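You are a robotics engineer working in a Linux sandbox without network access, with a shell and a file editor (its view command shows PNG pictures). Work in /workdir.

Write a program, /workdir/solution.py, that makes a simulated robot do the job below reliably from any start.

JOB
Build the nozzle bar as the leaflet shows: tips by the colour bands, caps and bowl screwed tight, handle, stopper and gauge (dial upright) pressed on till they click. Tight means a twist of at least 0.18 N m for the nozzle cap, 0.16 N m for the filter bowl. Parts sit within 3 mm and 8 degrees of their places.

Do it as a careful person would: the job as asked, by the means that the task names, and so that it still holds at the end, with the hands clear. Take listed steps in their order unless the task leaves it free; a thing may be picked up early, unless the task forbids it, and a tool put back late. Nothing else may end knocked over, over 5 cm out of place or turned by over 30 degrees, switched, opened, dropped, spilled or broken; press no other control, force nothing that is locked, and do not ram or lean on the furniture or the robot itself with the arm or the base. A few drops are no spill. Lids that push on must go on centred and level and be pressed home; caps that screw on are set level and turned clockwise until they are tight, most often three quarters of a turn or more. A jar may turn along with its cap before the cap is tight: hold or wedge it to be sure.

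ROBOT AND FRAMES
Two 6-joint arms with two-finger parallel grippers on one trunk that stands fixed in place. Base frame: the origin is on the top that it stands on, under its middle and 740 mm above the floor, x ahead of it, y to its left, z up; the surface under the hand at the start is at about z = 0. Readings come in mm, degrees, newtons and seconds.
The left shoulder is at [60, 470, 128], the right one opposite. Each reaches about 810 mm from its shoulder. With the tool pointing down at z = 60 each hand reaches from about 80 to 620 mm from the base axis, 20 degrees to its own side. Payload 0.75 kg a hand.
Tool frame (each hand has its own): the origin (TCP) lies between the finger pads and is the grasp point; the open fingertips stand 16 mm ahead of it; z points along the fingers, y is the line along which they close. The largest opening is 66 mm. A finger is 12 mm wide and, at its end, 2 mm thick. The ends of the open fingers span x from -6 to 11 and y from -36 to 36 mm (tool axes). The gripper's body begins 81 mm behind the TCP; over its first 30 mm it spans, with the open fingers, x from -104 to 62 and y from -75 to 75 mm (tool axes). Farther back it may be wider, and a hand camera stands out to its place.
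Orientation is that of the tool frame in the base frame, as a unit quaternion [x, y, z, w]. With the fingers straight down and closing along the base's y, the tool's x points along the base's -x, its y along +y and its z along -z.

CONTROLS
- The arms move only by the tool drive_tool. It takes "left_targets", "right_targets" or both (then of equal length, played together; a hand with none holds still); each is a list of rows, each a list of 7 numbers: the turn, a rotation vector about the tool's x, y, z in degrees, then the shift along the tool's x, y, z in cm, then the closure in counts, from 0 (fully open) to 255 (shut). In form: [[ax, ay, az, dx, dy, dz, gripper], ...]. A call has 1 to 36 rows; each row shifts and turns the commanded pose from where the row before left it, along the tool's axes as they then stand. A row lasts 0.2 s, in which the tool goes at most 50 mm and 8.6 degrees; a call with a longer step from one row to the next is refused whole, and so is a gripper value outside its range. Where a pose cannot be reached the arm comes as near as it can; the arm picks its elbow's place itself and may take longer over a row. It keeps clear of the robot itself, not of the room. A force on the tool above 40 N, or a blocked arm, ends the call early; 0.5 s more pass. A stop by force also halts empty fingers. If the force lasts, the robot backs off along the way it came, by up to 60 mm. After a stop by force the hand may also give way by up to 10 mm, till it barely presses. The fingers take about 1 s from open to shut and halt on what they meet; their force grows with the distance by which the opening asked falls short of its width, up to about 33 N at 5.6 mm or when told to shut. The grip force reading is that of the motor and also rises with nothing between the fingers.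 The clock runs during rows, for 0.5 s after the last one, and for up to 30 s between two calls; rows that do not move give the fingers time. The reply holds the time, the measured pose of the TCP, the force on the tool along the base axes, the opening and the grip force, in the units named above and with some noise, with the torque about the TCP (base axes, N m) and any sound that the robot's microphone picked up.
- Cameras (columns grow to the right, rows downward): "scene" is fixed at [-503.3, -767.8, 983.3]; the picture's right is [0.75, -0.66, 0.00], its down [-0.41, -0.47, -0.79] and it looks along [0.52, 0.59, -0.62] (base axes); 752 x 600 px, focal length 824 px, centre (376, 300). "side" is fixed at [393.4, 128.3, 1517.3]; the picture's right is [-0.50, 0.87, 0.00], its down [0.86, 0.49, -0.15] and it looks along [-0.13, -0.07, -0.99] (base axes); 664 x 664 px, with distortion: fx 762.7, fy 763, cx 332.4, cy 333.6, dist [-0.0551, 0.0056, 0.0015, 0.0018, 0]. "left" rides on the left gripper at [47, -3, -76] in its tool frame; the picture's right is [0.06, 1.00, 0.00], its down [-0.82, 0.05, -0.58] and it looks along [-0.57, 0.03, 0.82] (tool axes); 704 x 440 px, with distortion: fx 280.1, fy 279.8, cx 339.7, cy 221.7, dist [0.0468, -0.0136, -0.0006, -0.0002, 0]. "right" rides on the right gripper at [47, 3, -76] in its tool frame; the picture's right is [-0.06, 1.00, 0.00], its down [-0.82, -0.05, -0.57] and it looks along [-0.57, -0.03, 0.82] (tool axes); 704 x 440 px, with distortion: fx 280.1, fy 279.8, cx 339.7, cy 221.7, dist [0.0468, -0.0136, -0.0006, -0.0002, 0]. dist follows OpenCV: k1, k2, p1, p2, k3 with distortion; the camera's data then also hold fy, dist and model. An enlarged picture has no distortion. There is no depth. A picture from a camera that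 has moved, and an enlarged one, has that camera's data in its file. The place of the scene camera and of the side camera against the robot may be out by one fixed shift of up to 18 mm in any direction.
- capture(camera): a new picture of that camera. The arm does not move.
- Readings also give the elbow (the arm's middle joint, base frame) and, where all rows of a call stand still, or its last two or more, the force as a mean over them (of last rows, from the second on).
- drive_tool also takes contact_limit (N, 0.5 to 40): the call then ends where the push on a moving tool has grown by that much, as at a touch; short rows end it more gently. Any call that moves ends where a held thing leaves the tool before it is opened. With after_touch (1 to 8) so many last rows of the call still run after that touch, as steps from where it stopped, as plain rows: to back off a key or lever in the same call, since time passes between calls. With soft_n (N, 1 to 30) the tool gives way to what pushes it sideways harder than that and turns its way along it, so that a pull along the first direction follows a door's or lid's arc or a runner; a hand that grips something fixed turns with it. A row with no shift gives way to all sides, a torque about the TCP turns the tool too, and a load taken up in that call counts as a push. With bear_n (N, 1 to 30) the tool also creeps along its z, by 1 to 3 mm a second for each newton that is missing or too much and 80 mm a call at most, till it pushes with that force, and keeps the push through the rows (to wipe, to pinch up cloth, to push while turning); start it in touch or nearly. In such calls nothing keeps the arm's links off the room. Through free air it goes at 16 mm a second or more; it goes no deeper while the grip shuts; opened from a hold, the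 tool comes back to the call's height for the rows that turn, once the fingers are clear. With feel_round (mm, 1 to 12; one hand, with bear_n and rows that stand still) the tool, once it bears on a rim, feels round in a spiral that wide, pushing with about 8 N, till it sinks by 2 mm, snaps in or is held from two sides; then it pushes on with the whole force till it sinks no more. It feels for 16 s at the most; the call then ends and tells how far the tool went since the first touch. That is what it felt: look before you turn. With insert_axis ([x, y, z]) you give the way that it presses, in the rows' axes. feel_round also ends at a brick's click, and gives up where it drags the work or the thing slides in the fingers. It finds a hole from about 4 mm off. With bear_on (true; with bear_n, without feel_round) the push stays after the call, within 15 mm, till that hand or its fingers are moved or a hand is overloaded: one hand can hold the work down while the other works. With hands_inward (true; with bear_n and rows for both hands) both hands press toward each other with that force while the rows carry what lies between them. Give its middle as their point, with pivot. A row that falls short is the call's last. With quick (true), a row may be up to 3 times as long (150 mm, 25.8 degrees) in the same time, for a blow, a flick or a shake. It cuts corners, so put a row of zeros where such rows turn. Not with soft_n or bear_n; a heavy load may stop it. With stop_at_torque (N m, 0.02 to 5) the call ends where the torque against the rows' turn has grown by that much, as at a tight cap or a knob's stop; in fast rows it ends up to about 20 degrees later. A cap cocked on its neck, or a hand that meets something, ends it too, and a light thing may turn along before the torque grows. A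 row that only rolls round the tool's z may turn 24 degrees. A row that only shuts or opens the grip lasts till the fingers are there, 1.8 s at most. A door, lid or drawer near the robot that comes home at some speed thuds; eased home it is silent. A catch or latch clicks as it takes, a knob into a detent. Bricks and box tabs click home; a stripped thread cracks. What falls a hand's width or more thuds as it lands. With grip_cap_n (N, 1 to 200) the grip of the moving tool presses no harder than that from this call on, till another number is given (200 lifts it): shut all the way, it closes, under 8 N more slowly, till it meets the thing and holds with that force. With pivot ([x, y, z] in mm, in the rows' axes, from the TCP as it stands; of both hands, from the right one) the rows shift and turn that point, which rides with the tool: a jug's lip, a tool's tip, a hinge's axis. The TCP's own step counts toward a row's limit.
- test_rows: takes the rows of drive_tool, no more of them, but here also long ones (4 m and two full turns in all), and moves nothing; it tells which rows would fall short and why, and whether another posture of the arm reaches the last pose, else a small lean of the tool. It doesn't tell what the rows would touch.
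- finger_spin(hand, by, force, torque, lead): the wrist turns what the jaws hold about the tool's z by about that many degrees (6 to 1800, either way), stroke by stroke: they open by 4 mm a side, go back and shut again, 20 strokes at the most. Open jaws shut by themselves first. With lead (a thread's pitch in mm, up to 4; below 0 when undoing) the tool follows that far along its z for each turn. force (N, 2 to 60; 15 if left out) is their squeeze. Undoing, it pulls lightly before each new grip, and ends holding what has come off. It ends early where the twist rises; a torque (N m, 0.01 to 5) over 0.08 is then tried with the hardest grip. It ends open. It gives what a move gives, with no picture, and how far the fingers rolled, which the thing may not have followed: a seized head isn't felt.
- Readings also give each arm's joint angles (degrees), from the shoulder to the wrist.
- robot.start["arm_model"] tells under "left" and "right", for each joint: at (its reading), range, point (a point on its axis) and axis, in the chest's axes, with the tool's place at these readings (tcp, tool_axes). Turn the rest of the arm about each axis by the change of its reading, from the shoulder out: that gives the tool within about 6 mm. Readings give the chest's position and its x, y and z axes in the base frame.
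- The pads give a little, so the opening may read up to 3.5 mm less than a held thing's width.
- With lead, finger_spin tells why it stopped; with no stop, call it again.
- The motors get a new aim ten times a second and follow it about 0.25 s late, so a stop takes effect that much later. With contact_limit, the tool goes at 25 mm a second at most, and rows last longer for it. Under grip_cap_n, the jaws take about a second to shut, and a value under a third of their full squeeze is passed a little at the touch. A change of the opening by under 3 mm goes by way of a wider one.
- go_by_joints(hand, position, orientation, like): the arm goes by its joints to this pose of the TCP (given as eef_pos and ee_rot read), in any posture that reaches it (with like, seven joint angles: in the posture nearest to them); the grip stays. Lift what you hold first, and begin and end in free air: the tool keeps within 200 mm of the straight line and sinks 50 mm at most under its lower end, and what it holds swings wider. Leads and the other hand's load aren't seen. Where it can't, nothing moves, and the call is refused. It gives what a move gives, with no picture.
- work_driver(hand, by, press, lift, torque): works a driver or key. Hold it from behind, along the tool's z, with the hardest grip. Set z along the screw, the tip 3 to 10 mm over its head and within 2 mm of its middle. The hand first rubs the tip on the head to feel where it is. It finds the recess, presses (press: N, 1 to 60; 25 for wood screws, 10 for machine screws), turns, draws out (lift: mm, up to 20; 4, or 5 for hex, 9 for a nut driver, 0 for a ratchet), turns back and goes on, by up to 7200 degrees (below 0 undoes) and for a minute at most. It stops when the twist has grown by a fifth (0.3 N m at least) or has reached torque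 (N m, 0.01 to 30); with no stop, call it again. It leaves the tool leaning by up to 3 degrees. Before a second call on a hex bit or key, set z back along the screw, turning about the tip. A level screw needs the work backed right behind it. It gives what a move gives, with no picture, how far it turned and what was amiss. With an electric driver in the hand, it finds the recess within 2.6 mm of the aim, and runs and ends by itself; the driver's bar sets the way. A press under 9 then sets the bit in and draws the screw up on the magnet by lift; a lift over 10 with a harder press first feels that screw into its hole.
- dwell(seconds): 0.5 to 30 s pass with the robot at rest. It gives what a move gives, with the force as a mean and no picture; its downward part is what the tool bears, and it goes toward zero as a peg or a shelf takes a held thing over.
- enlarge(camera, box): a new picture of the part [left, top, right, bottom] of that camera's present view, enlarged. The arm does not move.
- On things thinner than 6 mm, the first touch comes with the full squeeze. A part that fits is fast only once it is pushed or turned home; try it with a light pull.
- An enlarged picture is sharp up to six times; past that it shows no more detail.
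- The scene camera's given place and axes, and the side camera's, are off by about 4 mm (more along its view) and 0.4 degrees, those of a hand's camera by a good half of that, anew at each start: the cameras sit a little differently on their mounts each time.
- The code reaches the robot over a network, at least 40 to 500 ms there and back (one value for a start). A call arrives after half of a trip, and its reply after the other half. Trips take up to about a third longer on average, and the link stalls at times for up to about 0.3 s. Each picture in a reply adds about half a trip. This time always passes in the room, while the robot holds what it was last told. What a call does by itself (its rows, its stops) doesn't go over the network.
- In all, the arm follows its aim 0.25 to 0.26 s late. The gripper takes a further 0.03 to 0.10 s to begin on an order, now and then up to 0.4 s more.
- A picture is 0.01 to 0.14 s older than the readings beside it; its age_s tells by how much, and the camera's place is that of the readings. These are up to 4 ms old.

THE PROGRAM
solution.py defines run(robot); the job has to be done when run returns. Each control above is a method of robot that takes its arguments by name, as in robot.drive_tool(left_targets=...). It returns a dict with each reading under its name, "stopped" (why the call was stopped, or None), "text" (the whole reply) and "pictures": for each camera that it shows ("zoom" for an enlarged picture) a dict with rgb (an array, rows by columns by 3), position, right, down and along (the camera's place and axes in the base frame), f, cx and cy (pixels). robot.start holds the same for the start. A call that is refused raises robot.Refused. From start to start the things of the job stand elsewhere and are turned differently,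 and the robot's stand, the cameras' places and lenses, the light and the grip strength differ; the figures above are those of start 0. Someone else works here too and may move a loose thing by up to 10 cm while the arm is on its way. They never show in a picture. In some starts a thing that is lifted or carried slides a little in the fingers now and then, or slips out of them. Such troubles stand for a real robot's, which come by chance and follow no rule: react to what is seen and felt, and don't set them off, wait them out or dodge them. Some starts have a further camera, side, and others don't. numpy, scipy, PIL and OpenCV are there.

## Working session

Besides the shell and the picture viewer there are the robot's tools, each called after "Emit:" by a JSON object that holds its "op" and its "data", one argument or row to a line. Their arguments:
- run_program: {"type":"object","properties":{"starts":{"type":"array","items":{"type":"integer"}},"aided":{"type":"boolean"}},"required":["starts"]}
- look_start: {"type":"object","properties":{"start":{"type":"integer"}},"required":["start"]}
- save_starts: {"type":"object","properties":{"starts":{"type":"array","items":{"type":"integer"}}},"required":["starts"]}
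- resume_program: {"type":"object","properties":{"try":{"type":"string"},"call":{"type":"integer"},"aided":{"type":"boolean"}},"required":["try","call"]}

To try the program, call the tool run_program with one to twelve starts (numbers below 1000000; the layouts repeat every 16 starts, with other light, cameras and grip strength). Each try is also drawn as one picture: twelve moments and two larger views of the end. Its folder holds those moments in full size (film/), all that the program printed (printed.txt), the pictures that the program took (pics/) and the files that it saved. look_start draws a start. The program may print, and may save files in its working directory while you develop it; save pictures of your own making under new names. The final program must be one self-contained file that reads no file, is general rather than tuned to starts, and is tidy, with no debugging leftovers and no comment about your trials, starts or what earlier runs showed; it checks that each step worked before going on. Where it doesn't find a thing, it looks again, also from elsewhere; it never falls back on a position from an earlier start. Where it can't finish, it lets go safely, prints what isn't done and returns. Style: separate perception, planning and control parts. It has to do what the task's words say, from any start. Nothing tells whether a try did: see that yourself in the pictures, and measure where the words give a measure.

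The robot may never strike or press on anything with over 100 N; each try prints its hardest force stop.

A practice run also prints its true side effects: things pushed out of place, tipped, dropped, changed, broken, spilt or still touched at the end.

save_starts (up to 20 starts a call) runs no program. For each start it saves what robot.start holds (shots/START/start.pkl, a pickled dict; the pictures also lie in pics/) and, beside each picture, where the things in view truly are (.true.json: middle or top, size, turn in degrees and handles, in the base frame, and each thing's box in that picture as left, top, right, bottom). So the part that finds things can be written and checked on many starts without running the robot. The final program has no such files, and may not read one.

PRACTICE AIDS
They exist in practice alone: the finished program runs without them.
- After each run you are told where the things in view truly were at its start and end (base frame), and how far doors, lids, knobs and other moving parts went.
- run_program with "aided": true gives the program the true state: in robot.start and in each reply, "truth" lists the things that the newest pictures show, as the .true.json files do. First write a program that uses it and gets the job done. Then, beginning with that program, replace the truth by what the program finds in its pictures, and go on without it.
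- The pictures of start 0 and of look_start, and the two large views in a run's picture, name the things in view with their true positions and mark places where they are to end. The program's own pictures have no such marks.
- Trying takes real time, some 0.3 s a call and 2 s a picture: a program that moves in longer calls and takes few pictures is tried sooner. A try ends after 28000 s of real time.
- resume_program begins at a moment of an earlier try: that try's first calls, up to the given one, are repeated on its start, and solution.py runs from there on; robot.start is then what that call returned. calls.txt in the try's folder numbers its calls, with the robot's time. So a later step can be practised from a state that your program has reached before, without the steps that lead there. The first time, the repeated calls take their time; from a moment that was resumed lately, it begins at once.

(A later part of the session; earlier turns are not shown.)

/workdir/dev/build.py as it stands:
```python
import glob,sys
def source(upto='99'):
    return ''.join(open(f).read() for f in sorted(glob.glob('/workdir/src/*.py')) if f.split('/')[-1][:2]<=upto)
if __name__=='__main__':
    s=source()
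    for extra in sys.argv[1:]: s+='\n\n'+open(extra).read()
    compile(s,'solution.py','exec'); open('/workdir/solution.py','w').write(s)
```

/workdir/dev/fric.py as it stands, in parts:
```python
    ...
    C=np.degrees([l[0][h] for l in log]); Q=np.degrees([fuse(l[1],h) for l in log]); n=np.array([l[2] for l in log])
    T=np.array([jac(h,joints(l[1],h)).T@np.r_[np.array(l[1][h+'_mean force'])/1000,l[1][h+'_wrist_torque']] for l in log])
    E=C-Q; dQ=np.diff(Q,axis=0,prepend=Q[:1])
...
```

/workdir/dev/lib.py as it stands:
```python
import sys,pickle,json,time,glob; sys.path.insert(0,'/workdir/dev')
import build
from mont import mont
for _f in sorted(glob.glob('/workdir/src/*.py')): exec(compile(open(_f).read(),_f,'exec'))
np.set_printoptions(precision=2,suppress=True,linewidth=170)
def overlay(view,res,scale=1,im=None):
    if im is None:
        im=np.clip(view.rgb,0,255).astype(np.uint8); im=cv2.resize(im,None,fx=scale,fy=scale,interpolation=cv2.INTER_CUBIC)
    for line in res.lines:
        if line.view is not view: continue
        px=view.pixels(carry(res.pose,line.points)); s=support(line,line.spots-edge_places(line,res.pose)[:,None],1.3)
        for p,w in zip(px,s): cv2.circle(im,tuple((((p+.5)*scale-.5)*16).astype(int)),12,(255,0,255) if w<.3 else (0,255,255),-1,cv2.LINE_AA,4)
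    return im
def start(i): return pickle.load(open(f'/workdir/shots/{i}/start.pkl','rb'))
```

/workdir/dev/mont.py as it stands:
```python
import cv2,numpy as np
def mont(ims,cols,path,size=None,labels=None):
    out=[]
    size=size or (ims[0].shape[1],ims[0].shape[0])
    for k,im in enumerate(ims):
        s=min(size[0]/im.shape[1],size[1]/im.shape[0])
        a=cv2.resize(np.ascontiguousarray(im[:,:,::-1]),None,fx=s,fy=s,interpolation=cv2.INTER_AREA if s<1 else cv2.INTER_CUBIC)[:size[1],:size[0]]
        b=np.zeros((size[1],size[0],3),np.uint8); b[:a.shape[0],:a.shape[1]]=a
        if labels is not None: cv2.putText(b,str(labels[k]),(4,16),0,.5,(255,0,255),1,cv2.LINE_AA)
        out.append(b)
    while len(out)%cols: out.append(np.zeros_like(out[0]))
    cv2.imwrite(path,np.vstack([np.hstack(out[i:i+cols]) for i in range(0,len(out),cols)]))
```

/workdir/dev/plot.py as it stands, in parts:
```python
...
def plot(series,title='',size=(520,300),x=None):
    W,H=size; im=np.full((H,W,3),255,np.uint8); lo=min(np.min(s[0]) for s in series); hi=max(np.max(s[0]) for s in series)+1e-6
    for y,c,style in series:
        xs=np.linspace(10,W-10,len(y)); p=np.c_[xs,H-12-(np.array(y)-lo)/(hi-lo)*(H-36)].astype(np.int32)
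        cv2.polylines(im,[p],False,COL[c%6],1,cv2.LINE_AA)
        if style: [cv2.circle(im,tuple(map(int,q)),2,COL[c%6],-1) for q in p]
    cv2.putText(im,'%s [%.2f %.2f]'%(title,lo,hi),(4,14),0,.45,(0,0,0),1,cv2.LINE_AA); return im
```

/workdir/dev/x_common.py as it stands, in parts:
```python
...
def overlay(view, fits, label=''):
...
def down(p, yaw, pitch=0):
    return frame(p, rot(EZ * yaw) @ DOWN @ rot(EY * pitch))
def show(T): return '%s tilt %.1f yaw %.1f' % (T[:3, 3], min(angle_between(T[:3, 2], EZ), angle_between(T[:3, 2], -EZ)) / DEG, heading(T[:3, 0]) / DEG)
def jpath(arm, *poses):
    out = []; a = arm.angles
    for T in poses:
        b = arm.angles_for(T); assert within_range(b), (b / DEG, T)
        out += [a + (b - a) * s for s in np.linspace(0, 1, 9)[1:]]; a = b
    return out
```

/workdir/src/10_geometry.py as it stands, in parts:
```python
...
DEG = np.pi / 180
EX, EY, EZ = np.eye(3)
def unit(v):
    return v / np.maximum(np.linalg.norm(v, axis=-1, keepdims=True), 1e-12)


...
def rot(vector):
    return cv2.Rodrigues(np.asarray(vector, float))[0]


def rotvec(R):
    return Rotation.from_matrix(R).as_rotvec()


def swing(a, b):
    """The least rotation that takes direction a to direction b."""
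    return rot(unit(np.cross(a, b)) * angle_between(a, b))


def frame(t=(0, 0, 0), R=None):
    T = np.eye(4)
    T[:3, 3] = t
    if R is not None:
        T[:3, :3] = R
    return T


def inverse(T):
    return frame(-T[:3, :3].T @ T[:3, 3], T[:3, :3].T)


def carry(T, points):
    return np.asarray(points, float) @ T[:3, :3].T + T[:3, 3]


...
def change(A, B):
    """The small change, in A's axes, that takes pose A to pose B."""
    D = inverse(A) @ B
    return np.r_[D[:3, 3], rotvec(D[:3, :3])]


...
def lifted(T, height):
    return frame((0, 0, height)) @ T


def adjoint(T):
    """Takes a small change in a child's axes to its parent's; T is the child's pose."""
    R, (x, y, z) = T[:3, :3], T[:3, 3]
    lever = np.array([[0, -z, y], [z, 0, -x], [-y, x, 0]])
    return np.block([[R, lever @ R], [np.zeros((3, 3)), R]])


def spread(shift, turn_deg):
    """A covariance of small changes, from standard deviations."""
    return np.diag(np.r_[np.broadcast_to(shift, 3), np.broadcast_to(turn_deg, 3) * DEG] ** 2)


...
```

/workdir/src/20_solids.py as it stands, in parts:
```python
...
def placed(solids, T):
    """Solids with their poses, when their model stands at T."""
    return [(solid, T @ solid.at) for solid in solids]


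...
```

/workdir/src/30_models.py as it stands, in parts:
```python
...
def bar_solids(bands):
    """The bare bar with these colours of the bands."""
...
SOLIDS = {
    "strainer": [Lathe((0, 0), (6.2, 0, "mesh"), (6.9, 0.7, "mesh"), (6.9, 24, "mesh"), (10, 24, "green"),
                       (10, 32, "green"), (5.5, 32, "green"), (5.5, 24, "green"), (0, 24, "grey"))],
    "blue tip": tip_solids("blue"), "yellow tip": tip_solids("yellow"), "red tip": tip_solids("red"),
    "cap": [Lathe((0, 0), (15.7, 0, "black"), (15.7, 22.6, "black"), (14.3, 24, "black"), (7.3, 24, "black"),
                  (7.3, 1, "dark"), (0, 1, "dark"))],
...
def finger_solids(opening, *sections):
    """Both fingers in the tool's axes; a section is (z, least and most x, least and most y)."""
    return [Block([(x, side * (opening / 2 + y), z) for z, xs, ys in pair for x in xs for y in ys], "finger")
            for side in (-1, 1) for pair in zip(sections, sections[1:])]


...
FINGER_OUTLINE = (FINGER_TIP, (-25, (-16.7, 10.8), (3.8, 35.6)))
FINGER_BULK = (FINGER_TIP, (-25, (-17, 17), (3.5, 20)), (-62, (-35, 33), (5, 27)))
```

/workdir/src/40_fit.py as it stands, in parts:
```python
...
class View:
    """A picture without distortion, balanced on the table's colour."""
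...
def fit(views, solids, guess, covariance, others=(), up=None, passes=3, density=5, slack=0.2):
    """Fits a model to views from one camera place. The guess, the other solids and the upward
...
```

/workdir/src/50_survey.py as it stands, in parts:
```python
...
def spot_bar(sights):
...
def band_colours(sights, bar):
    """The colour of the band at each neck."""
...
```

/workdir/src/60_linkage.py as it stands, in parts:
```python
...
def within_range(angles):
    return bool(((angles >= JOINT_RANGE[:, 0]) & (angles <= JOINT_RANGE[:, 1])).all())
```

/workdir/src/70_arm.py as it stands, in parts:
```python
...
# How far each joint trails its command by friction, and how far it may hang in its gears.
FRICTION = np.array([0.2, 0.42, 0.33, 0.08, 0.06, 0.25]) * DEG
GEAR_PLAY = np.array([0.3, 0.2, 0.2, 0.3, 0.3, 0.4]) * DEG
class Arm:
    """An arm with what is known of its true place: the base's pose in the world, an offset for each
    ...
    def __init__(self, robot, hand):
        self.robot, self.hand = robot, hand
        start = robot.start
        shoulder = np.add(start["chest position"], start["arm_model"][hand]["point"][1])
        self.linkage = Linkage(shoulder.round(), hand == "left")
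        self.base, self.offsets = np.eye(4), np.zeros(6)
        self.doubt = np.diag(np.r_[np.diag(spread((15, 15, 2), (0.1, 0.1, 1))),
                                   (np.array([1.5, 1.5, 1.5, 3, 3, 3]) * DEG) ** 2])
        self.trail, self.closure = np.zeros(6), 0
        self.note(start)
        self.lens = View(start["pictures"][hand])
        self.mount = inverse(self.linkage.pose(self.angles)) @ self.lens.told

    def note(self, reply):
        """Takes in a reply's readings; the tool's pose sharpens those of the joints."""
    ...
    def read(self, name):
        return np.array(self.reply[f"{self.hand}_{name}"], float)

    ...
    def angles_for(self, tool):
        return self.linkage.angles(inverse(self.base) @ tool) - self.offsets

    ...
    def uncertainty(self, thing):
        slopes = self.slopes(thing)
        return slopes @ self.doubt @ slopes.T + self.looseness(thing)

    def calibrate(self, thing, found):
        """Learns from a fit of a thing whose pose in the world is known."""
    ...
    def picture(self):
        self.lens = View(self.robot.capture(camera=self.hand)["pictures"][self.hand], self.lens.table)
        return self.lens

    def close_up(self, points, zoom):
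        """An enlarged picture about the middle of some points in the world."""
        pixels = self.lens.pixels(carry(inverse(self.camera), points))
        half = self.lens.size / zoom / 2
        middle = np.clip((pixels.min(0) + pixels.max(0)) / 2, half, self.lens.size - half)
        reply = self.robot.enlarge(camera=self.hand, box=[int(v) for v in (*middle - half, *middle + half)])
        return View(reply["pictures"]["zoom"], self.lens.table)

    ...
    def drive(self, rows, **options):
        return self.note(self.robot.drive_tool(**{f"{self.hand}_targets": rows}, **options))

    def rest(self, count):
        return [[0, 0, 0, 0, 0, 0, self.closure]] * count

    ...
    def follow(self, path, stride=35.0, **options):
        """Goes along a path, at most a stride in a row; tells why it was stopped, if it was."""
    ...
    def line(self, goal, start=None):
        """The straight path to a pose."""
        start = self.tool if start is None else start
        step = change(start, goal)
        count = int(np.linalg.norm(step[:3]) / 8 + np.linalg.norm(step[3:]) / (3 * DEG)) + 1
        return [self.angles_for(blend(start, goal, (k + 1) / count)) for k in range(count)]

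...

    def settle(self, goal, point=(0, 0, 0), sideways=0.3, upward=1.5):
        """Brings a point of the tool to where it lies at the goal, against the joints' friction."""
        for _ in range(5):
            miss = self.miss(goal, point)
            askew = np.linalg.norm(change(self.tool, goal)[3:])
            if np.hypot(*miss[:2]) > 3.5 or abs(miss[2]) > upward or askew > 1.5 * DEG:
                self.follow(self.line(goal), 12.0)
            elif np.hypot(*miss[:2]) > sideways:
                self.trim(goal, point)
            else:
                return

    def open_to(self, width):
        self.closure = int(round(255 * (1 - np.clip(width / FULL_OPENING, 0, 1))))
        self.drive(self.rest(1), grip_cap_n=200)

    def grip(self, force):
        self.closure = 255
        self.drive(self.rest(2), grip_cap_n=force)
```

View /workdir/pics/a.png

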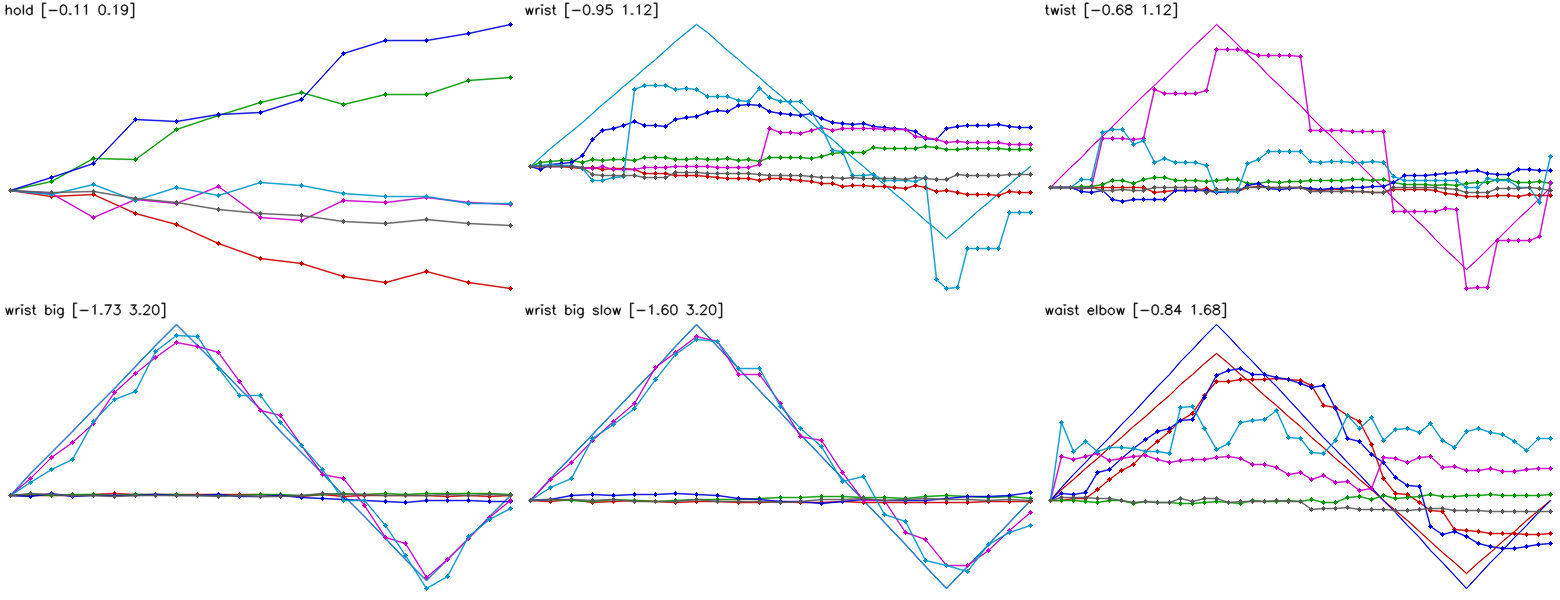

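```bash
cd /workdir && python3 - <<'E'
p='/workdir/src/70_arm.py'; s=open(p).read()
s=s.replace('[0.2, 0.42, 0.33, 0.08, 0.06, 0.25]','[0.2, 0.36, 0.28, 0.05, 0.05, 0.2]').replace('sideways=0.3, upward=1.5','sideways=0.7, upward=1.5')
open(p,'w').write(s)
E
cat > dev/x_manip.py <<'E'
GRIP = {'strainer': (40.5, 20, 2.5), 'blue tip': (26.5, 20, 2.5), 'yellow tip': (26.5, 20, 2.5), 'cap': (24, 32, 0.5), 'screen': (56, 24, 1), 'bowl': (52, 50, 0),
        'handle': (19, 22, 1), 'gauge': (40, 44, 1), 'stopper': (32, 19, 1.5)}
class X: pass
def setup(robot):
    x = X(); x.robot = robot
    x.arms = {h: Arm(robot, h) for h in ('left', 'right')}
    sights = [(v, v.told) for v in (View(robot.start['pictures'][c]) for c in ('scene', 'side'))]
    x.bar = bar = spot_bar(sights); x.BAR = bar_solids(band_colours(sights, bar)); x.seated = []
    for h, arm in x.arms.items():
        s = 1 if h == 'left' else -1
        arm.follow(jpath(arm, down((300, s * 380, 240), 0))); arm.open_to(30)
        v = arm.close_up([carry(arm.tool, (4, 0, 8))], 3); G = inverse(arm.mount)
        f = fit([v], finger_solids(arm.opening, *FINGER_OUTLINE), G, spread(2.5, .2), up=-G[:3, 2])
        arm.mount[:3, 3] = inverse(f.pose)[:3, 3]; arm.open_to(66)
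    for h, arm in x.arms.items():
        s = 1 if h == 'left' else -1
        for y, z, yaw in ((190, 190, 0), (110, 160, -60), (200, 150, 90)):
            T = down(carry(bar, (0, s * y, z)), yaw * DEG * s)
            if not within_range(arm.angles_for(T)): continue
            arm.follow(jpath(arm, T)); v = arm.picture()
            f = fit([v], x.BAR, inverse(arm.camera) @ bar, arm.uncertainty(bar), fingers(arm))
            print(h, 'score %.2f' % f.score, 'resid', change(arm.camera @ f.pose @ inverse(bar) @ arm.tool, arm.tool) * [1, 1, 1, 57, 57, 57])
            if f.score > .2: arm.calibrate(bar, f)
        print('    base', arm.base[:3, 3], rotvec(arm.base[:3, :3]) / DEG, 'off', arm.offsets / DEG, 'mount', arm.mount[:3, 3])
        arm.follow(jpath(arm, down((300, s * 380, 240), 0)))
    return x
def fingers(arm): return placed(finger_solids(arm.opening, *FINGER_BULK), inverse(arm.mount))
def state(arm, tag):
    r = arm.reply
    print('  ', tag, show(arm.tool), 'F', arm.read('contact_force'), 'M', arm.read('wrist_torque'), 'open', arm.opening, 'grip', arm.read('grasp_force'), r['stopped'], [l for l in r['text'].split('\n') if ':' not in l or 'sound' in l.lower() or 'heard' in l.lower()])
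def high(arm, T, z=200):
    T = T.copy(); T[2, 3] = z
    for k in range(40):
        if within_range(arm.angles_for(T)): return T
        T[:2, 3] += unit(arm.linkage.shoulder[:2] - T[:2, 3]) * 5
def goto(arm, T):
    arm.follow(arm.line(high(arm, arm.tool))); arm.follow(jpath(arm, high(arm, T))); arm.follow(arm.line(T), 25.)
def pick(x, arm, kind, xy, yaw, foot=0, part_yaw=0, force=20):
    h, w, dx = GRIP[kind]; S = SOLIDS[kind]
    part = frame(np.r_[carry(arm.base, (*xy, 0))[:2], foot], rot(EZ * part_yaw * DEG))
    def grasp(part): return down(part[:3, 3] + h * EZ, yaw * DEG) @ frame((-dx, 0, 0))
    arm.open_to(w + 16); goto(arm, lifted(grasp(part), 45))
    for k in range(2):
        v = arm.close_up([carry(part, S[0].middle)], 2); C = inverse(arm.camera)
        f = fit([v], S, C @ part, spread((6, 6, 1.5), (.7, .7, 10)), fingers(arm), slack=.5 if kind in ('cap', 'bowl') else .25); overlay(v, [f], kind)
        new = arm.camera @ f.pose; print(kind, 'seen', show(new), 'moved', new[:3, 3] - part[:3, 3], '%.2f' % f.score); part = new
        if k == 0: arm.follow(arm.line(lifted(grasp(part), 22)), 12.)
    arm.follow(arm.line(grasp(part)), 8.); arm.settle(grasp(part), sideways=1.2); state(arm, 'at grasp')
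    hold = inverse(arm.tool) @ part; print('   hold before', show(hold))
    arm.grip(force); state(arm, 'gripped')
    arm.follow(arm.line(lifted(arm.tool, 40)), 15.)
    hold[1, 3] = 0
    x.kind, x.hold = kind, hold
    look_held(x, arm)
def look_held(x, arm, v=None):
    S = SOLIDS[x.kind]; v = v or arm.close_up([carry(arm.tool @ x.hold, S[0].middle)], 2); M = inverse(arm.mount); A = adjoint(inverse(x.hold))
    f = fit([v], S, M @ x.hold, A @ spread((2, 1, 2), (1.5, 4, 5)) @ A.T, fingers(arm), slack=.5 if x.kind in ('cap', 'bowl') else .25)
    x.hold = arm.mount @ f.pose; overlay(v, [f], 'held'); print('   hold', show(x.hold), 'axis', x.hold[:3, 2] / DEG, '%.2f' % f.score)
    return f
def upright(x, arm, R, foot):
    R = swing(R @ x.hold[:3, 2], EZ) @ R
    return frame(foot - R @ x.hold[:3, 3], R)
def sight(x, arm, y, z):
    P = carry(x.bar, (0, y, z)); v = arm.close_up([P, carry(arm.tool @ x.hold, SOLIDS[x.kind][0].middle)], 2)
    look_held(x, arm, v); C = inverse(arm.camera)
    others = fingers(arm) + placed(SOLIDS[x.kind], inverse(arm.mount) @ x.hold) + [(s, C @ T) for s, T in x.seated]
    f = fit([v], x.BAR, C @ x.bar, arm.uncertainty(x.bar), others); overlay(v, [f], 'bar')
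    Q = carry(arm.camera @ f.pose, (0, y, z)); print('   socket off', Q - P, '%.2f' % f.score, 'foot-socket', carry(arm.tool, x.hold[:3, 3]) - Q)
    return Q
def over(x, arm, y, z, yaw, gap=4):
    P = carry(x.bar, (0, y, z)); R = down(P, yaw * DEG)[:3, :3]
    goto(arm, upright(x, arm, R, P + 18 * EZ)); P = sight(x, arm, y, z)
    G = upright(x, arm, R, P + gap * EZ); arm.follow(arm.line(G), 6.); arm.settle(G, x.hold[:3, 3])
    P = sight(x, arm, y, z); G = upright(x, arm, R, P + gap * EZ); arm.settle(G, x.hold[:3, 3]); print('   aligned', carry(arm.tool, x.hold[:3, 3]) - P)
    return P, R
def foot(x, arm, P, tag):
    print('   foot', tag, carry(arm.tool, x.hold[:3, 3]) - P); state(arm, tag)
def release(x, arm, y):
    arm.open_to(arm.opening + 10); arm.follow(arm.line(lifted(arm.tool, 30)), 12.)
    part = arm.tool @ frame((0, 0, 30)) @ x.hold
    v = arm.close_up([carry(part, SOLIDS[x.kind][0].middle)], 2); C = inverse(arm.camera)
    b = fit([v], x.BAR, C @ x.bar, arm.uncertainty(x.bar), fingers(arm) + placed(SOLIDS[x.kind], C @ part))
    f = fit([v], SOLIDS[x.kind], C @ part, spread((2, 2, 3), (2, 2, 5)), fingers(arm) + placed(x.BAR, b.pose) + [(s, b.pose @ inverse(x.bar) @ T) for s, T in x.seated], slack=.5 if x.kind in ('cap', 'bowl') else .25); overlay(v, [f, b], 'seated')
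    rel = inverse(b.pose) @ f.pose; print('   seated', show(frame((0, -y, 0)) @ rel), '%.2f %.2f' % (f.score, b.score))
    x.seated += placed(SOLIDS[x.kind], x.bar @ rel)
def save(x, name='x.pkl'):
    d = dict(x.__dict__); d.pop('robot'); d['arms'] = {h: {k: v for k, v in a.__dict__.items() if k not in ('robot', 'linkage', 'lens')} | {'table': a.lens.table} for h, a in x.arms.items()}
    d.pop('BAR'); d['seated'] = [([k for k in SOLIDS if s in SOLIDS[k]][0], T) for s, T in x.seated]
    pickle.dump(d, open(name, 'wb'))
E
cat > dev/x1.py <<'E'
def run(robot):
    x = setup(robot); arm = x.arms['left']
    for kind, xy, yaw, y, z, depth in (('strainer', (107, 161), 180 - 30, 105, 78, 24), ('strainer', (453, 75), 90, 35, 78, 24), ('blue tip', (310, 233), 0, 105, 86, 6), ('yellow tip', (318, 185), 0, 35, 86, 6)):
        pick(x, arm, kind, xy, yaw if kind != 'strainer' or xy[0] > 200 else -30)
        P, R = over(x, arm, y, z, -30)
        arm.follow(arm.line(upright(x, arm, R, P - 6 * EZ)), 3.); foot(x, arm, P, 'entry')
        if carry(arm.tool, x.hold[:3, 3])[2] > P[2] - 2.5:
            arm.drive(arm.rest(3), bear_n=4, feel_round=4); print(arm.reply['text']); foot(x, arm, P, 'felt')
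        arm.follow(arm.line(upright(x, arm, R, P - (depth + 3) * EZ)), 5.); foot(x, arm, P, 'home')
        release(x, arm, y)
    pick(x, arm, 'cap', (313, 363), 0, force=200)
    P, R = over(x, arm, 105, 106, -30)
    for d in (10, 20, 30, 38):
        arm.follow(arm.line(upright(x, arm, R, P - d * EZ)), 4.); foot(x, arm, P, 'down %d' % d)
    print('CALL'); r = arm.note(robot.finger_spin(hand='left', by=720, torque=0.25, lead=3)); print(r['text']); foot(x, arm, P, 'spun')
    arm.closure = int(255 * (1 - arm.opening / 66)); release(x, arm, 105)
E
python3 dev/build.py dev/x_common.py dev/x_manip.py dev/x1.py
```

```text
(no output)
```

Emit:
{"op": "run_program", "data": {
  "starts": [0]
}}

```text
start 0: the program ran to its end; ended at 349 s after 174 calls; force stops 0; side effects: none; picture: runs/013_start0/film.png
truly, at the start (base frame, mm): strainer middle [107.0, 161.0, 16.0], turned 35.0 degrees; strainer middle [453.0, 75.0, 16.0], turned 58.0 degrees; strainer middle [138.0, 17.0, 16.0], turned 44.0 degrees; strainer middle [268.0, -390.0, 16.0], turned 162.0 degrees; blue nozzle tip middle [310.0, 233.0, 13.0], turned 104.0 degrees; blue nozzle tip middle [298.0, -90.0, 13.0], turned -14.0 degrees; yellow nozzle tip middle [318.0, 185.0, 13.0], turned 144.0 degrees; yellow nozzle tip middle [185.0, 16.0, 13.0], turned -104.0 degrees; filter screen middle [446.0, 262.0, 29.0], turned -154.0 degrees; nozzle cap middle [219.0, 457.0, 12.0], turned -47.0 degrees; nozzle cap middle [313.0, 363.0, 12.0], turned -160.0 degrees; nozzle cap middle [297.0, -269.0, 12.0], turned 55.0 degrees; nozzle cap middle [147.0, -261.0, 12.0], turned -154.0 degrees; filter bowl middle [405.0, 519.0, 30.0], turned -80.0 degrees; valve handle middle [415.0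, -152.0, 8.0], turned 41.0 degrees; pressure gauge middle [323.0, 50.0, 20.0], turned -85.0 degrees
truly, at the end (base frame, mm): strainer middle [369.0, 200.0, 70.0], turned 38.0 degrees; strainer middle [371.0, 130.0, 70.0], turned -60.0 degrees; strainer middle [138.0, 17.0, 16.0], turned 44.0 degrees; strainer middle [268.0, -390.0, 16.0], turned 162.0 degrees; blue nozzle tip middle [369.0, 200.0, 93.0], turned 74.0 degrees; blue nozzle tip middle [298.0, -90.0, 13.0], turned -14.0 degrees; yellow nozzle tip middle [297.0, 272.0, 13.0], turned 137.0 degrees; yellow nozzle tip middle [185.0, 16.0, 13.0], turned -104.0 degrees; filter screen middle [446.0, 262.0, 29.0], turned -154.0 degrees; nozzle cap middle [219.0, 457.0, 12.0], turned -47.0 degrees; nozzle cap middle [370.0, 200.0, 82.0], turned 167.0 degrees; nozzle cap middle [297.0, -269.0, 12.0], turned 55.0 degrees; nozzle cap middle [147.0, -261.0, 12.0], turned -154.0 degrees; filter bowl middle [405.0, 519.0, 30.0], turned -80.0 degrees; valve handle middle [415.0, -152.0, 8.0], turned 41.0 degrees; pressure gauge middle [323.0, 50.0, 20.0], turned -85.0 degrees
353.09  -0.63] tilt 0.1 yaw 6.5 moved [ 2.21 -1.37 -0.63] 0.52
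cap seen [306.24 352.95  -1.07] tilt 0.1 yaw 6.5 moved [ 0.72 -0.14 -0.44] 0.41
   at grasp [305.98 352.7   23.19] tilt 0.2 yaw -180.0 F [ 1.5 -0.8  0.9] M [ 0.02 -0.03 -0.02] open 47.9 grip 0.1 None []
   hold before [-0.33  0.21 24.25] tilt 0.1 yaw 173.5
   gripped [304.6  353.45  22.98] tilt 0.6 yaw -179.8 F [0.2 0.1 2. ] M [-0.03 -0.1   0.  ] open 30.2 grip 32.7 None []
   hold [-1.55  0.28 24.02] tilt 0.5 yaw 173.5 axis [  0.47   0.07 -57.29] 0.24
   hold [-1.69  0.3  24.22] tilt 0.2 yaw 173.5 axis [  0.22  -0.07 -57.3 ] 0.34
   socket off [0.36 0.08 0.19] 0.45 foot-socket [ 1.72 -1.63 20.74]
   hold [-1.71  0.3  24.52] tilt 0.8 yaw 173.5 axis [ -0.74  -0.12 -57.29] 0.39
   socket off [ 0.44 -0.08  0.02] 0.45 foot-socket [-0.69  0.27  3.05]
   aligned [0.03 0.29 4.  ]
   foot down 10 [ 0.71 -0.15 -5.71]
   down 10 [359.05 190.83 124.78] tilt 1.6 yaw 149.9 F [-0.3 -0.6  1.3] M [0.   0.06 0.04] open 30.2 grip 32.8 None []
   foot down 20 [  0.12   0.45 -20.01]
   down 20 [358.64 191.   110.51] tilt 0.7 yaw 150.0 F [ 1.  -0.7  0.8] M [ 0.04  0.01 -0.05] open 30.2 grip 32.5 None []
   foot down 30 [ -0.39  -0.99 -29.17]
   down 30 [358.21 189.71 101.35] tilt 0.7 yaw 150.0 F [0.4 0.  8.2] M [ 0.15 -0.03  0.07] open 30.2 grip 33.4 None []
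   foot down 38 [  0.35  -1.49 -29.4 ]
   down 38 [358.66 189.47 101.09] tilt 1.6 yaw 150.0 F [-3.4  3.1 19.3] M [0.28 0.02 0.07] open 30.2 grip 32.6 None []
CALL
time_s: 345.1
left_eef_pos: [368.8, 202.6, 78.9]
left_ee_rot: [0.244, 0.97, 0.003, -0.005]
left_contact_force: [1.6, -0.2, -1.0]
left_mean force: [0.97, -0.59, -0.65]
left_wrist_torque: [0.05, 0.02, 0.04]
left_opening: 47.2
left_grasp_force: 0.0
left_joint angles: [40.9, 15.5, 0.0, 98.7, 0.0, 66.6, 12.7]
left_elbow: [163.9, 380.1, 401.1]
right_eef_pos: [304.7, -374.6, 238.9]
right_ee_rot: [0.006, 1.0, 0.01, -0.013]
right_contact_force: [0.6, 0.2, -0.5]
right_mean force: [0.02, -0.03, 0.05]
right_wrist_torque: [0.03, 0.0, 0.03]
right_opening: 65.9
right_grasp_force: 0.1
right_joint angles: [20.1, -17.5, 0.0, 106.3, 1.6, 92.3, 20.8]
right_elbow: [27.8, -482.1, 432.0]
chest position: [0.1, -0.1, 128.0]
chest axes: [[1.0, 0.0, 0.0], [0.0, 1.0, 0.0], [0.0, 0.0, 1.0]]
fingers rolled: 720.0
strokes: 6
   foot spun [  0.79   0.18 -48.64]
   spun [359.4  190.42  81.89] tilt 0.6 yaw 153.1 F [ 1.6 -0.2 -1. ] M [0.05 0.02 0.04] open 47.2 grip 0.0 None []
   seated [ 0.77 -0.37 68.4 ] tilt 0.5 yaw -20.4 0.46 0.44
```

```bash
cd /workdir; head -92 runs/013_start0/printed.txt | cut -c1-210; tail -8 runs/013_start0/calls.txt; cd dev; python3 - <<'E'
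from lib import *
mont([cv2.imread(f'../runs/013_start0/o{k:03d}.jpg')[:,:,::-1] for k in (1,5,6,7,21,22,23,24,33,37,38,39)],3,'../pics/a.png',size=(600,375))
E
```

```text
left score 0.52 resid [  9.   -11.15  -2.61  -0.13  -0.82  -1.52]
left score 0.48 resid [ 0.51 -0.25  0.06 -0.29 -0.09 -0.07]
left score 0.51 resid [ 1.08 -0.09 -0.71  0.14  0.22  0.14]
    base [-9.52 -8.7   0.06] [ 0.   -0.01  0.03] off [ 0.63 -0.25 -0.24 -0.59 -0.27  2.16] mount [ 49.33  -2.86 -71.59]
right score 0.47 resid [11.97 -3.58 -3.2  -0.41 -1.89 -0.51]
right score 0.54 resid [ 1.77  0.04  1.55  0.08 -0.4   0.01]
right score 0.40 resid [ 0.34 -0.06  0.28  0.1  -0.03 -0.14]
    base [-13.62  -9.58  -0.08] [-0.   -0.   -0.19] off [ 0.79  0.27 -1.09 -1.13 -0.87  0.03] mount [ 47.39   1.64 -71.47]
strainer seen [ 98.29 153.93  -0.71] tilt 0.5 yaw 12.8 moved [ 0.88  1.57 -0.71] 0.64
strainer seen [ 98.07 153.91  -0.67] tilt 0.6 yaw 19.3 moved [-0.22 -0.02  0.03] 0.62
   at grasp [101.21 152.86  40.46] tilt 0.0 yaw 149.9 F [-0.1 -0.3  1.3] M [ 0.02  0.02 -0.01] open 36.0 grip 0.0 None []
   hold before [ 3.24 -0.67 41.14] tilt 0.6 yaw 130.6
   gripped [100.58 153.16  39.69] tilt 0.0 yaw 150.3 F [0.2 0.1 4. ] M [0.04 0.07 0.  ] open 17.6 grip 18.9 None []
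   hold [ 1.56  1.06 42.83] tilt 2.0 yaw 131.0 axis [  0.95  -1.72 -57.26] 0.45
   hold [ 1.62  1.05 42.97] tilt 1.9 yaw 131.0 axis [  0.73  -1.72 -57.27] 0.35
   socket off [ 0.59 -0.23  0.04] 0.46 foot-socket [ 2.79 -0.55 20.58]
   hold [ 1.73  1.06 42.95] tilt 1.8 yaw 131.0 axis [  0.53  -1.73 -57.27] 0.30
   socket off [ 0.44 -0.3  -0.  ] 0.46 foot-socket [1.17 0.06 4.73]
   aligned [-0.38 -0.39  4.89]
   foot entry [ 3.3  -1.17 -2.23]
   entry [365.28 188.03 118.74] tilt 1.9 yaw 149.8 F [ 0.2 -1.   2.8] M [ 0.02  0.04 -0.03] open 17.6 grip 18.3 None []
time_s: 97.0
left_eef_pos: [374.1, 200.4, 94.1]
left_ee_rot: [0.271, 0.962, -0.016, -0.011]
left_contact_force: [0.5, -0.2, 2.8]
left_mean force: [-1.53, 0.72, 4.4]
left_wrist_torque: [0.12, 0.1, -0.01]
left_opening: 17.6
left_grasp_force: 19.8
left_joint angles: [39.6, 15.1, 0.0, 96.1, 2.4, 69.3, 7.2]
left_elbow: [164.0, 384.2, 402.1]
right_eef_pos: [305.0, -374.4, 238.6]
right_ee_rot: [0.007, 1.0, 0.01, -0.014]
right_contact_force: [0.4, -0.3, 0.8]
right_mean force: [0.43, 0.1, 0.01]
right_wrist_torque: [0.02, -0.03, 0.01]
right_opening: 65.9
right_grasp_force: 0.1
right_joint angles: [20.1, -17.4, 0.0, 106.3, 1.6, 92.3, 21.0]
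right_elbow: [28.9, -481.0, 432.0]
left joints allow a turn about the tool's z of: [180.0, -160.0]
the left tool went since the first touch: [-0.9, 0.4, -21.4]
chest position: [0.1, -0.1, 128.0]
chest axes: [[1.0, 0.0, 0.0001], [0.0, 1.0, 0.0], [-0.0001, 0.0, 1.0]]
stopped in row 3 (left hand): it sank and bears again, or is held from two sides; the commanded pose is now the measured one
   foot felt [  2.48  -0.57 -23.84]
   felt [364.51 188.44  97.13] tilt 1.7 yaw 149.9 F [ 0.5 -0.2  2.8] M [ 0.12  0.1  -0.01] open 17.6 grip 19.8 stopped in row 3 (left hand): it sank and bears again, or is held from two sides; the commanded pos
   foot home [  2.52  -0.69 -23.86]
   home [364.63 188.47  97.1 ] tilt 1.9 yaw 150.1 F [0.6 1.4 5.3] M [ 0.14  0.07 -0.05] open 17.6 grip 19.3 None []
   seated [ 1.   -1.18 51.89] tilt 0.7 yaw 18.9 0.62 0.42
strainer seen [441.53  66.58  -0.32] tilt 0.6 yaw 9.6 moved [-1.92  0.05 -0.32] 0.45
strainer seen [442.14  66.44  -0.21] tilt 1.0 yaw 12.7 moved [ 0.62 -0.14  0.1 ] 0.41
   at grasp [439.28  71.37  38.92] tilt 1.2 yaw -90.2 F [-2.2  0.8 -1.2] M [-0.05 -0.02 -0.01] open 35.6 grip 0.0 None []
   hold before [ 5.49 -3.43 39.02] tilt 2.2 yaw -102.9
   gripped [441.25  68.81  39.87] tilt 0.3 yaw -90.1 F [ 4.1 -3.5 -0.7] M [ 0.05  0.03 -0.05] open 18.0 grip 18.7 None []
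   hold [ 3.72 -0.43 40.54] tilt 1.5 yaw -103.7 axis [  0.39   1.4  -57.28] 0.34
   hold [ 3.75 -0.4  40.56] tilt 1.4 yaw -103.8 axis [  0.21   1.35 -57.28] 0.34
   socket off [-0.02  0.5  -0.05] 0.49 foot-socket [ 1.   -0.49 20.69]
   hold [ 3.97 -0.06 40.51] tilt 0.7 yaw -104.0 axis [ -0.14   0.69 -57.29] 0.29
   socket off [-0.29  0.33 -0.11] 0.49 foot-socket [-0.05  0.84  3.72]
   aligned [-0.15  0.27  3.86]
   foot entry [ 1.18 -1.4  -3.16]
   entry [363.9  116.59 115.25] tilt 0.9 yaw 150.1 F [ 1.4 -1.3  1.2] M [ 0.04  0.02 -0.02] open 18.0 grip 18.5 None []
   foot home [  1.05  -0.24 -21.63]
   home [363.69 118.2   96.82] tilt 0.8 yaw 150.1 F [-2.3  1.5 13.4] M [ 0.09  0.25 -0.07] open 18.0 grip 18.8 None []
   seated [-2.1   1.83 41.49] tilt 0.9 yaw -106.0 0.00 0.38
blue tip seen [301.75 223.48  -0.4 ] tilt 0.1 yaw 10.9 moved [ 1.39 -0.98 -0.4 ] 0.48
blue tip seen [302.07 223.69  -0.52] tilt 0.2 yaw 8.0 moved [ 0.32  0.21 -0.12] 0.40
   at grasp [303.98 223.2   25.24] tilt 0.2 yaw 179.8 F [-0.5 -0.1  1.2] M [-0.01  0.    0.  ] open 36.0 grip 0.1 None []
   hold before [ 1.83  0.51 25.77] tilt 0.2 yaw 171.8
   gripped [304.15 223.1   24.61] tilt 0.2 yaw 179.8 F [-0.5 -0.2  6.1] M [0.05 0.05 0.  ] open 18.0 grip 19.4 None []
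   hold [ 1.11  0.24 26.43] tilt 0.6 yaw 171.9 axis [ -0.48  -0.28 -57.29] 0.32
   hold [ 1.01  0.23 26.95] tilt 1.0 yaw 171.9 axis [ -0.99  -0.21 -57.29] 0.30
   socket off [ 0.46 -0.23  0.  ] 0.45 foot-socket [ 1.66 -1.73 20.51]
   hold [ 1.06  0.22 27.  ] tilt 1.2 yaw 171.9 axis [ -1.15  -0.14 -57.28] 0.28
   socket off [ 0.89  0.09 -0.25] 0.46 foot-socket [ 0.31 -0.99  3.28]
   aligned [ 0.26 -0.14  4.55]
   foot entry [-0.2  -1.91 -2.79]
   entry [361.04 187.97 109.98] tilt 1.4 yaw 149.7 F [ 0.2 -0.5  1.3] M [ 0.03 -0.01  0.03] open 18.0 grip 19.3 None []
   foot home [ 0.2  -0.22 -7.3 ]
   home [361.29 189.57 105.48] tilt 1.6 yaw 150.0 F [-0.3 -0.9  7.2] M [ 0.03  0.12 -0.03] open 18.0 grip 19.1 None []
   seated [-1.61 -0.35 70.16] tilt 2.8 yaw -21.9 0.02 0.45
yellow tip seen [309.18 175.81   0.02] tilt 0.2 yaw 4.0 moved [ 0.79 -0.65  0.02] 0.35
yellow tip seen [309.75 175.6   -0.08] tilt 0.3 yaw 7.2 moved [ 0.57 -0.21 -0.1 ] 0.34
   at grasp [311.87 175.88  26.74] tilt 0.3 yaw -179.9 F [-0.7 -1.   0.6] M [ 0.05  0.02 -0.04] open 36.0 grip 0.1 None []
   hold before [ 2.03 -0.38 26.82] tilt 0.1 yaw 172.9
   gripped [311.71 176.36  25.57] tilt 0.2 yaw -179.9 F [ 0.7 -1.3  3. ] M [0.01 0.01 0.01] open 18.0 grip 17.3 None []
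   hold [-0.77  0.19 27.09] tilt 0.5 yaw 173.1 axis [ -0.53  -0.04 -57.29] 0.26
   hold [-0.84  0.21 27.08] tilt 0.5 yaw 173.0 axis [ -0.47  -0.05 -57.29] 0.00
   socket off [0.44 0.32 0.49] 0.47 foot-socket [ 1.03 -0.26 20.72]
   hold [-1.45  0.26 26.91] tilt 0.1 yaw 173.0 axis [ -0.02  -0.08 -57.3 ] 0.00
   socket off [ 0.3   0.51 -0.16] 0.47 foot-socket [ 0.28 -0.98  3.98]
167 285.0 s drive_tool
168 287.2 s drive_tool
169 289.2 s drive_tool
170 291.2 s drive_tool
171 345.1 s finger_spin
172 346.3 s drive_tool
173 348.3 s drive_tool
174 348.6 s enlarge
```

View /workdir/pics/a.png

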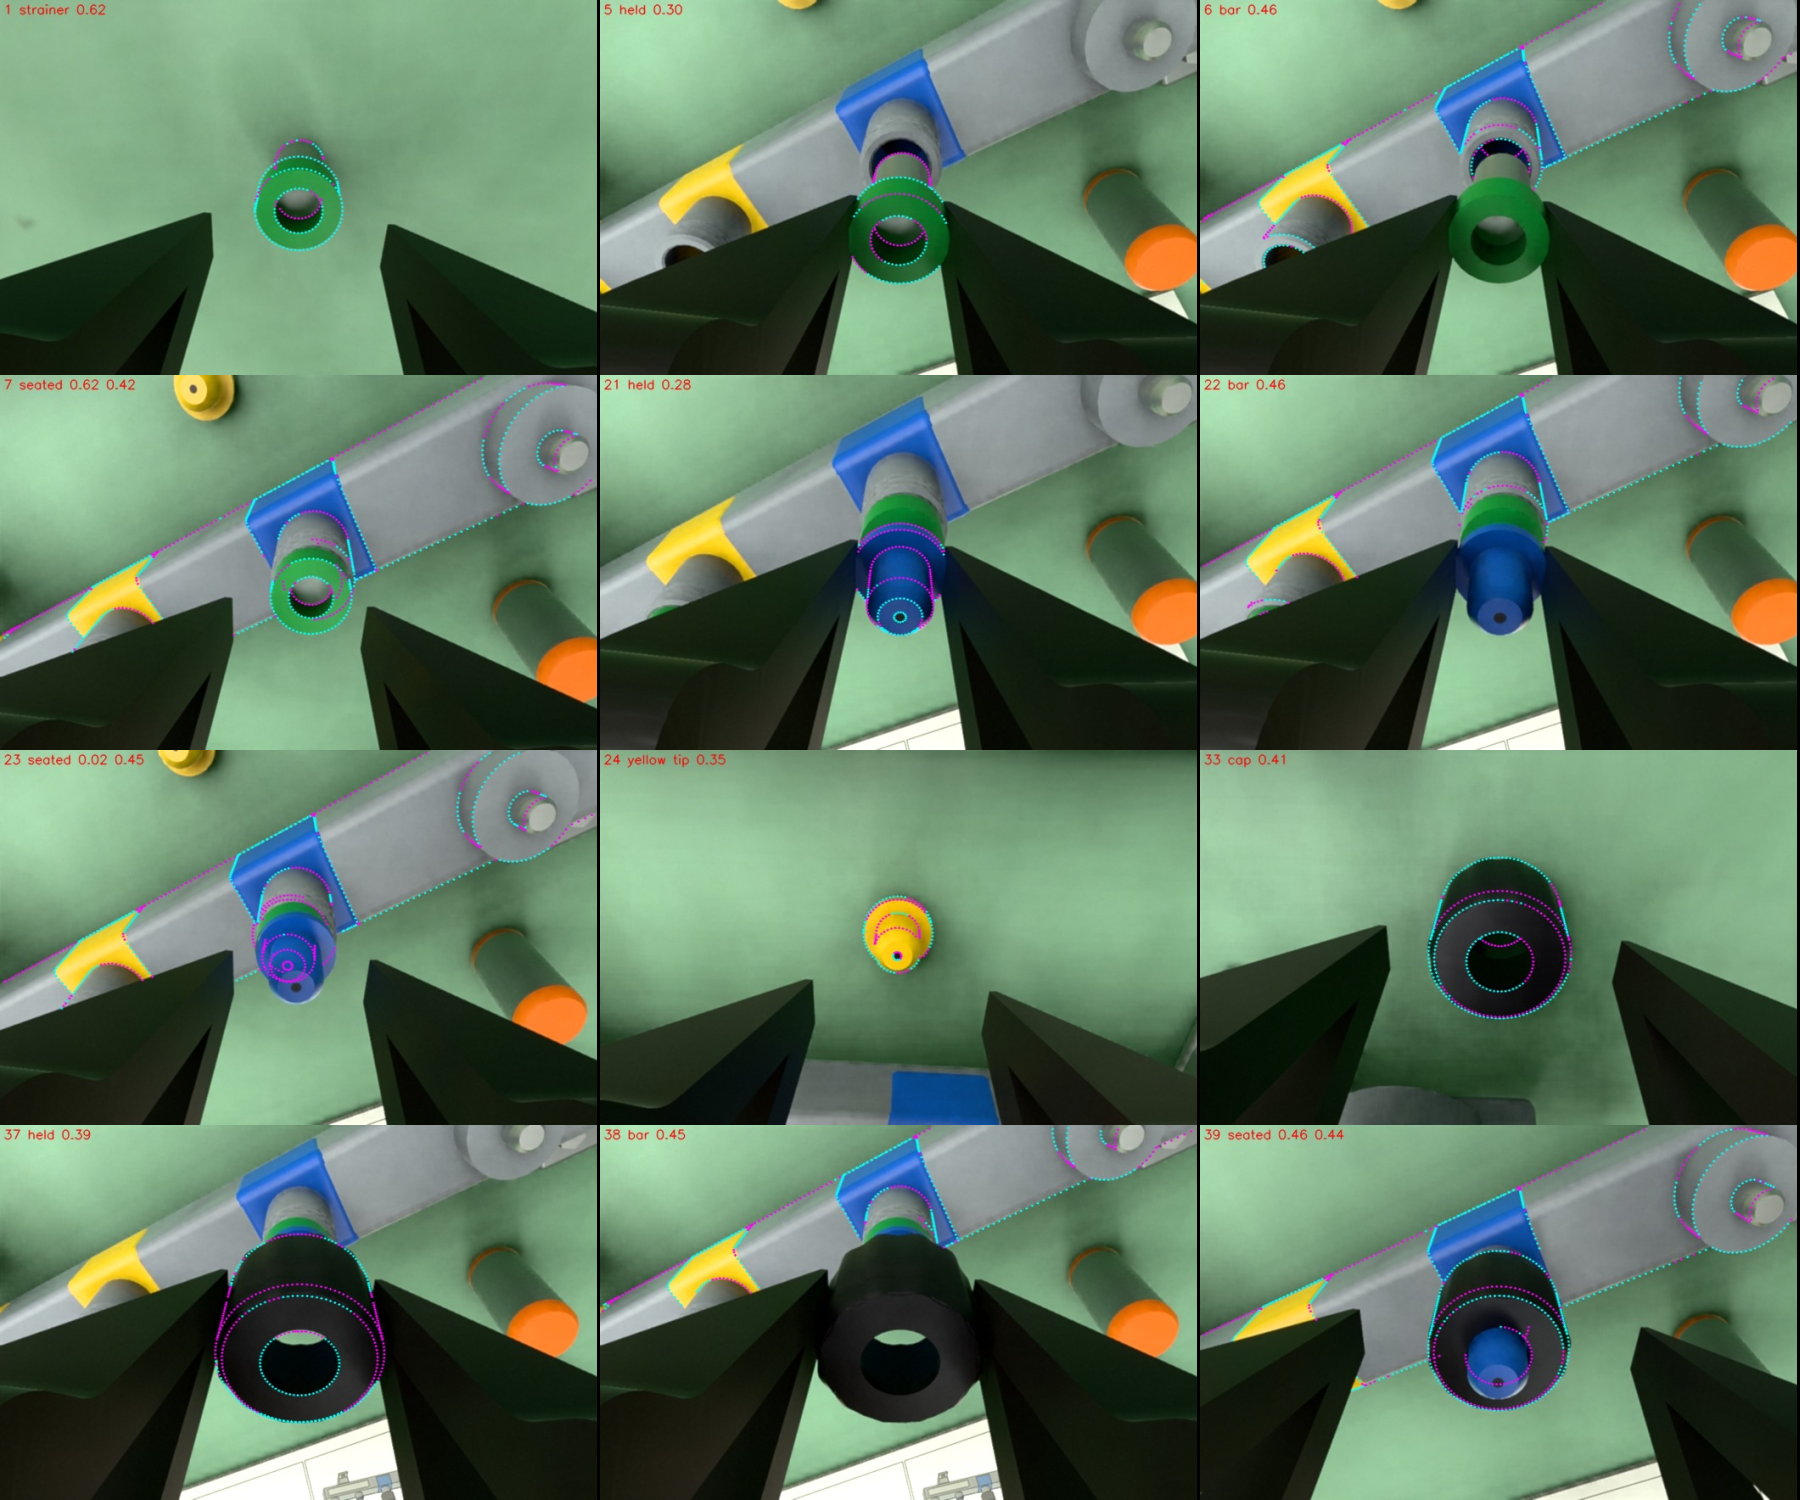

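```bash
cd /workdir && sed -n 86,104p runs/013_start0/printed.txt | cut -c1-210; sed -n 118,150p runs/013_start0/calls.txt | tr '\n' ';'; cd dev; python3 - <<'E'
from lib import *
mont([cv2.imread(f'../runs/013_start0/o{k:03d}.jpg')[:,:,::-1] for k in (26,27,31)],3,'../pics/a.png',size=(600,375))
E
ls ../runs/013_start0/film
```

```text
   hold before [ 2.03 -0.38 26.82] tilt 0.1 yaw 172.9
   gripped [311.71 176.36  25.57] tilt 0.2 yaw -179.9 F [ 0.7 -1.3  3. ] M [0.01 0.01 0.01] open 18.0 grip 17.3 None []
   hold [-0.77  0.19 27.09] tilt 0.5 yaw 173.1 axis [ -0.53  -0.04 -57.29] 0.26
   hold [-0.84  0.21 27.08] tilt 0.5 yaw 173.0 axis [ -0.47  -0.05 -57.29] 0.00
   socket off [0.44 0.32 0.49] 0.47 foot-socket [ 1.03 -0.26 20.72]
   hold [-1.45  0.26 26.91] tilt 0.1 yaw 173.0 axis [ -0.02  -0.08 -57.3 ] 0.00
   socket off [ 0.3   0.51 -0.16] 0.47 foot-socket [ 0.28 -0.98  3.98]
   aligned [ 0.1  -0.36  4.13]
   foot entry [ 0.94 -0.93 -5.19]
   entry [359.8  120.04 107.55] tilt 0.1 yaw 150.2 F [ 0.4 -1.6  0.3] M [0.   0.05 0.01] open 0.0 grip 25.7 None []
   foot home [ 0.57 -0.69 -7.66]
   home [359.51 120.41 105.08] tilt 0.2 yaw 149.6 F [ 0.3 -1.2  3.5] M [0.05 0.   0.01] open 0.0 grip 25.3 None []
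   seated [-3.1   5.18 65.63] tilt 0.6 yaw -23.5 0.02 0.41
cap seen [305.52 353.09  -0.63] tilt 0.1 yaw 6.5 moved [ 2.21 -1.37 -0.63] 0.52
cap seen [306.24 352.95  -1.07] tilt 0.1 yaw 6.5 moved [ 0.72 -0.14 -0.44] 0.41
   at grasp [305.98 352.7   23.19] tilt 0.2 yaw -180.0 F [ 1.5 -0.8  0.9] M [ 0.02 -0.03 -0.02] open 47.9 grip 0.1 None []
   hold before [-0.33  0.21 24.25] tilt 0.1 yaw 173.5
   gripped [304.6  353.45  22.98] tilt 0.6 yaw -179.8 F [0.2 0.1 2. ] M [-0.03 -0.1   0.  ] open 30.2 grip 32.7 None []
   hold [-1.55  0.28 24.02] tilt 0.5 yaw 173.5 axis [  0.47   0.07 -57.29] 0.24
118 207.3 s enlarge;119 208.7 s drive_tool;120 210.7 s drive_tool;121 213.4 s drive_tool;122 216.0 s drive_tool;123 216.2 s enlarge;124 218.4 s drive_tool;125 218.7 s enlarge;126 220.9 s drive_tool;127 222.8 s drive_tool;128 224.8 s drive_tool;129 225.1 s enlarge;130 228.3 s drive_tool;131 230.9 s drive_tool;132 232.9 s drive_tool;133 233.2 s enlarge;134 235.4 s drive_tool;135 235.7 s enlarge;136 237.2 s drive_tool;137 238.4 s drive_tool;138 239.6 s drive_tool;139 240.8 s drive_tool;140 243.0 s drive_tool;141 244.2 s drive_tool;142 245.9 s drive_tool;143 247.9 s drive_tool;144 248.3 s enlarge;145 250.0 s drive_tool;146 252.0 s drive_tool;147 255.1 s drive_tool;148 257.6 s drive_tool;149 257.9 s enlarge;150 260.1 s drive_tool;00_0s.png
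01_19s.png
02_46s.png
03_63s.png
04_80s.png
05_97s.png
06_127s.png
07_154s.png
08_184s.png
09_216s.png
10_270s.png
11_349s.png
```

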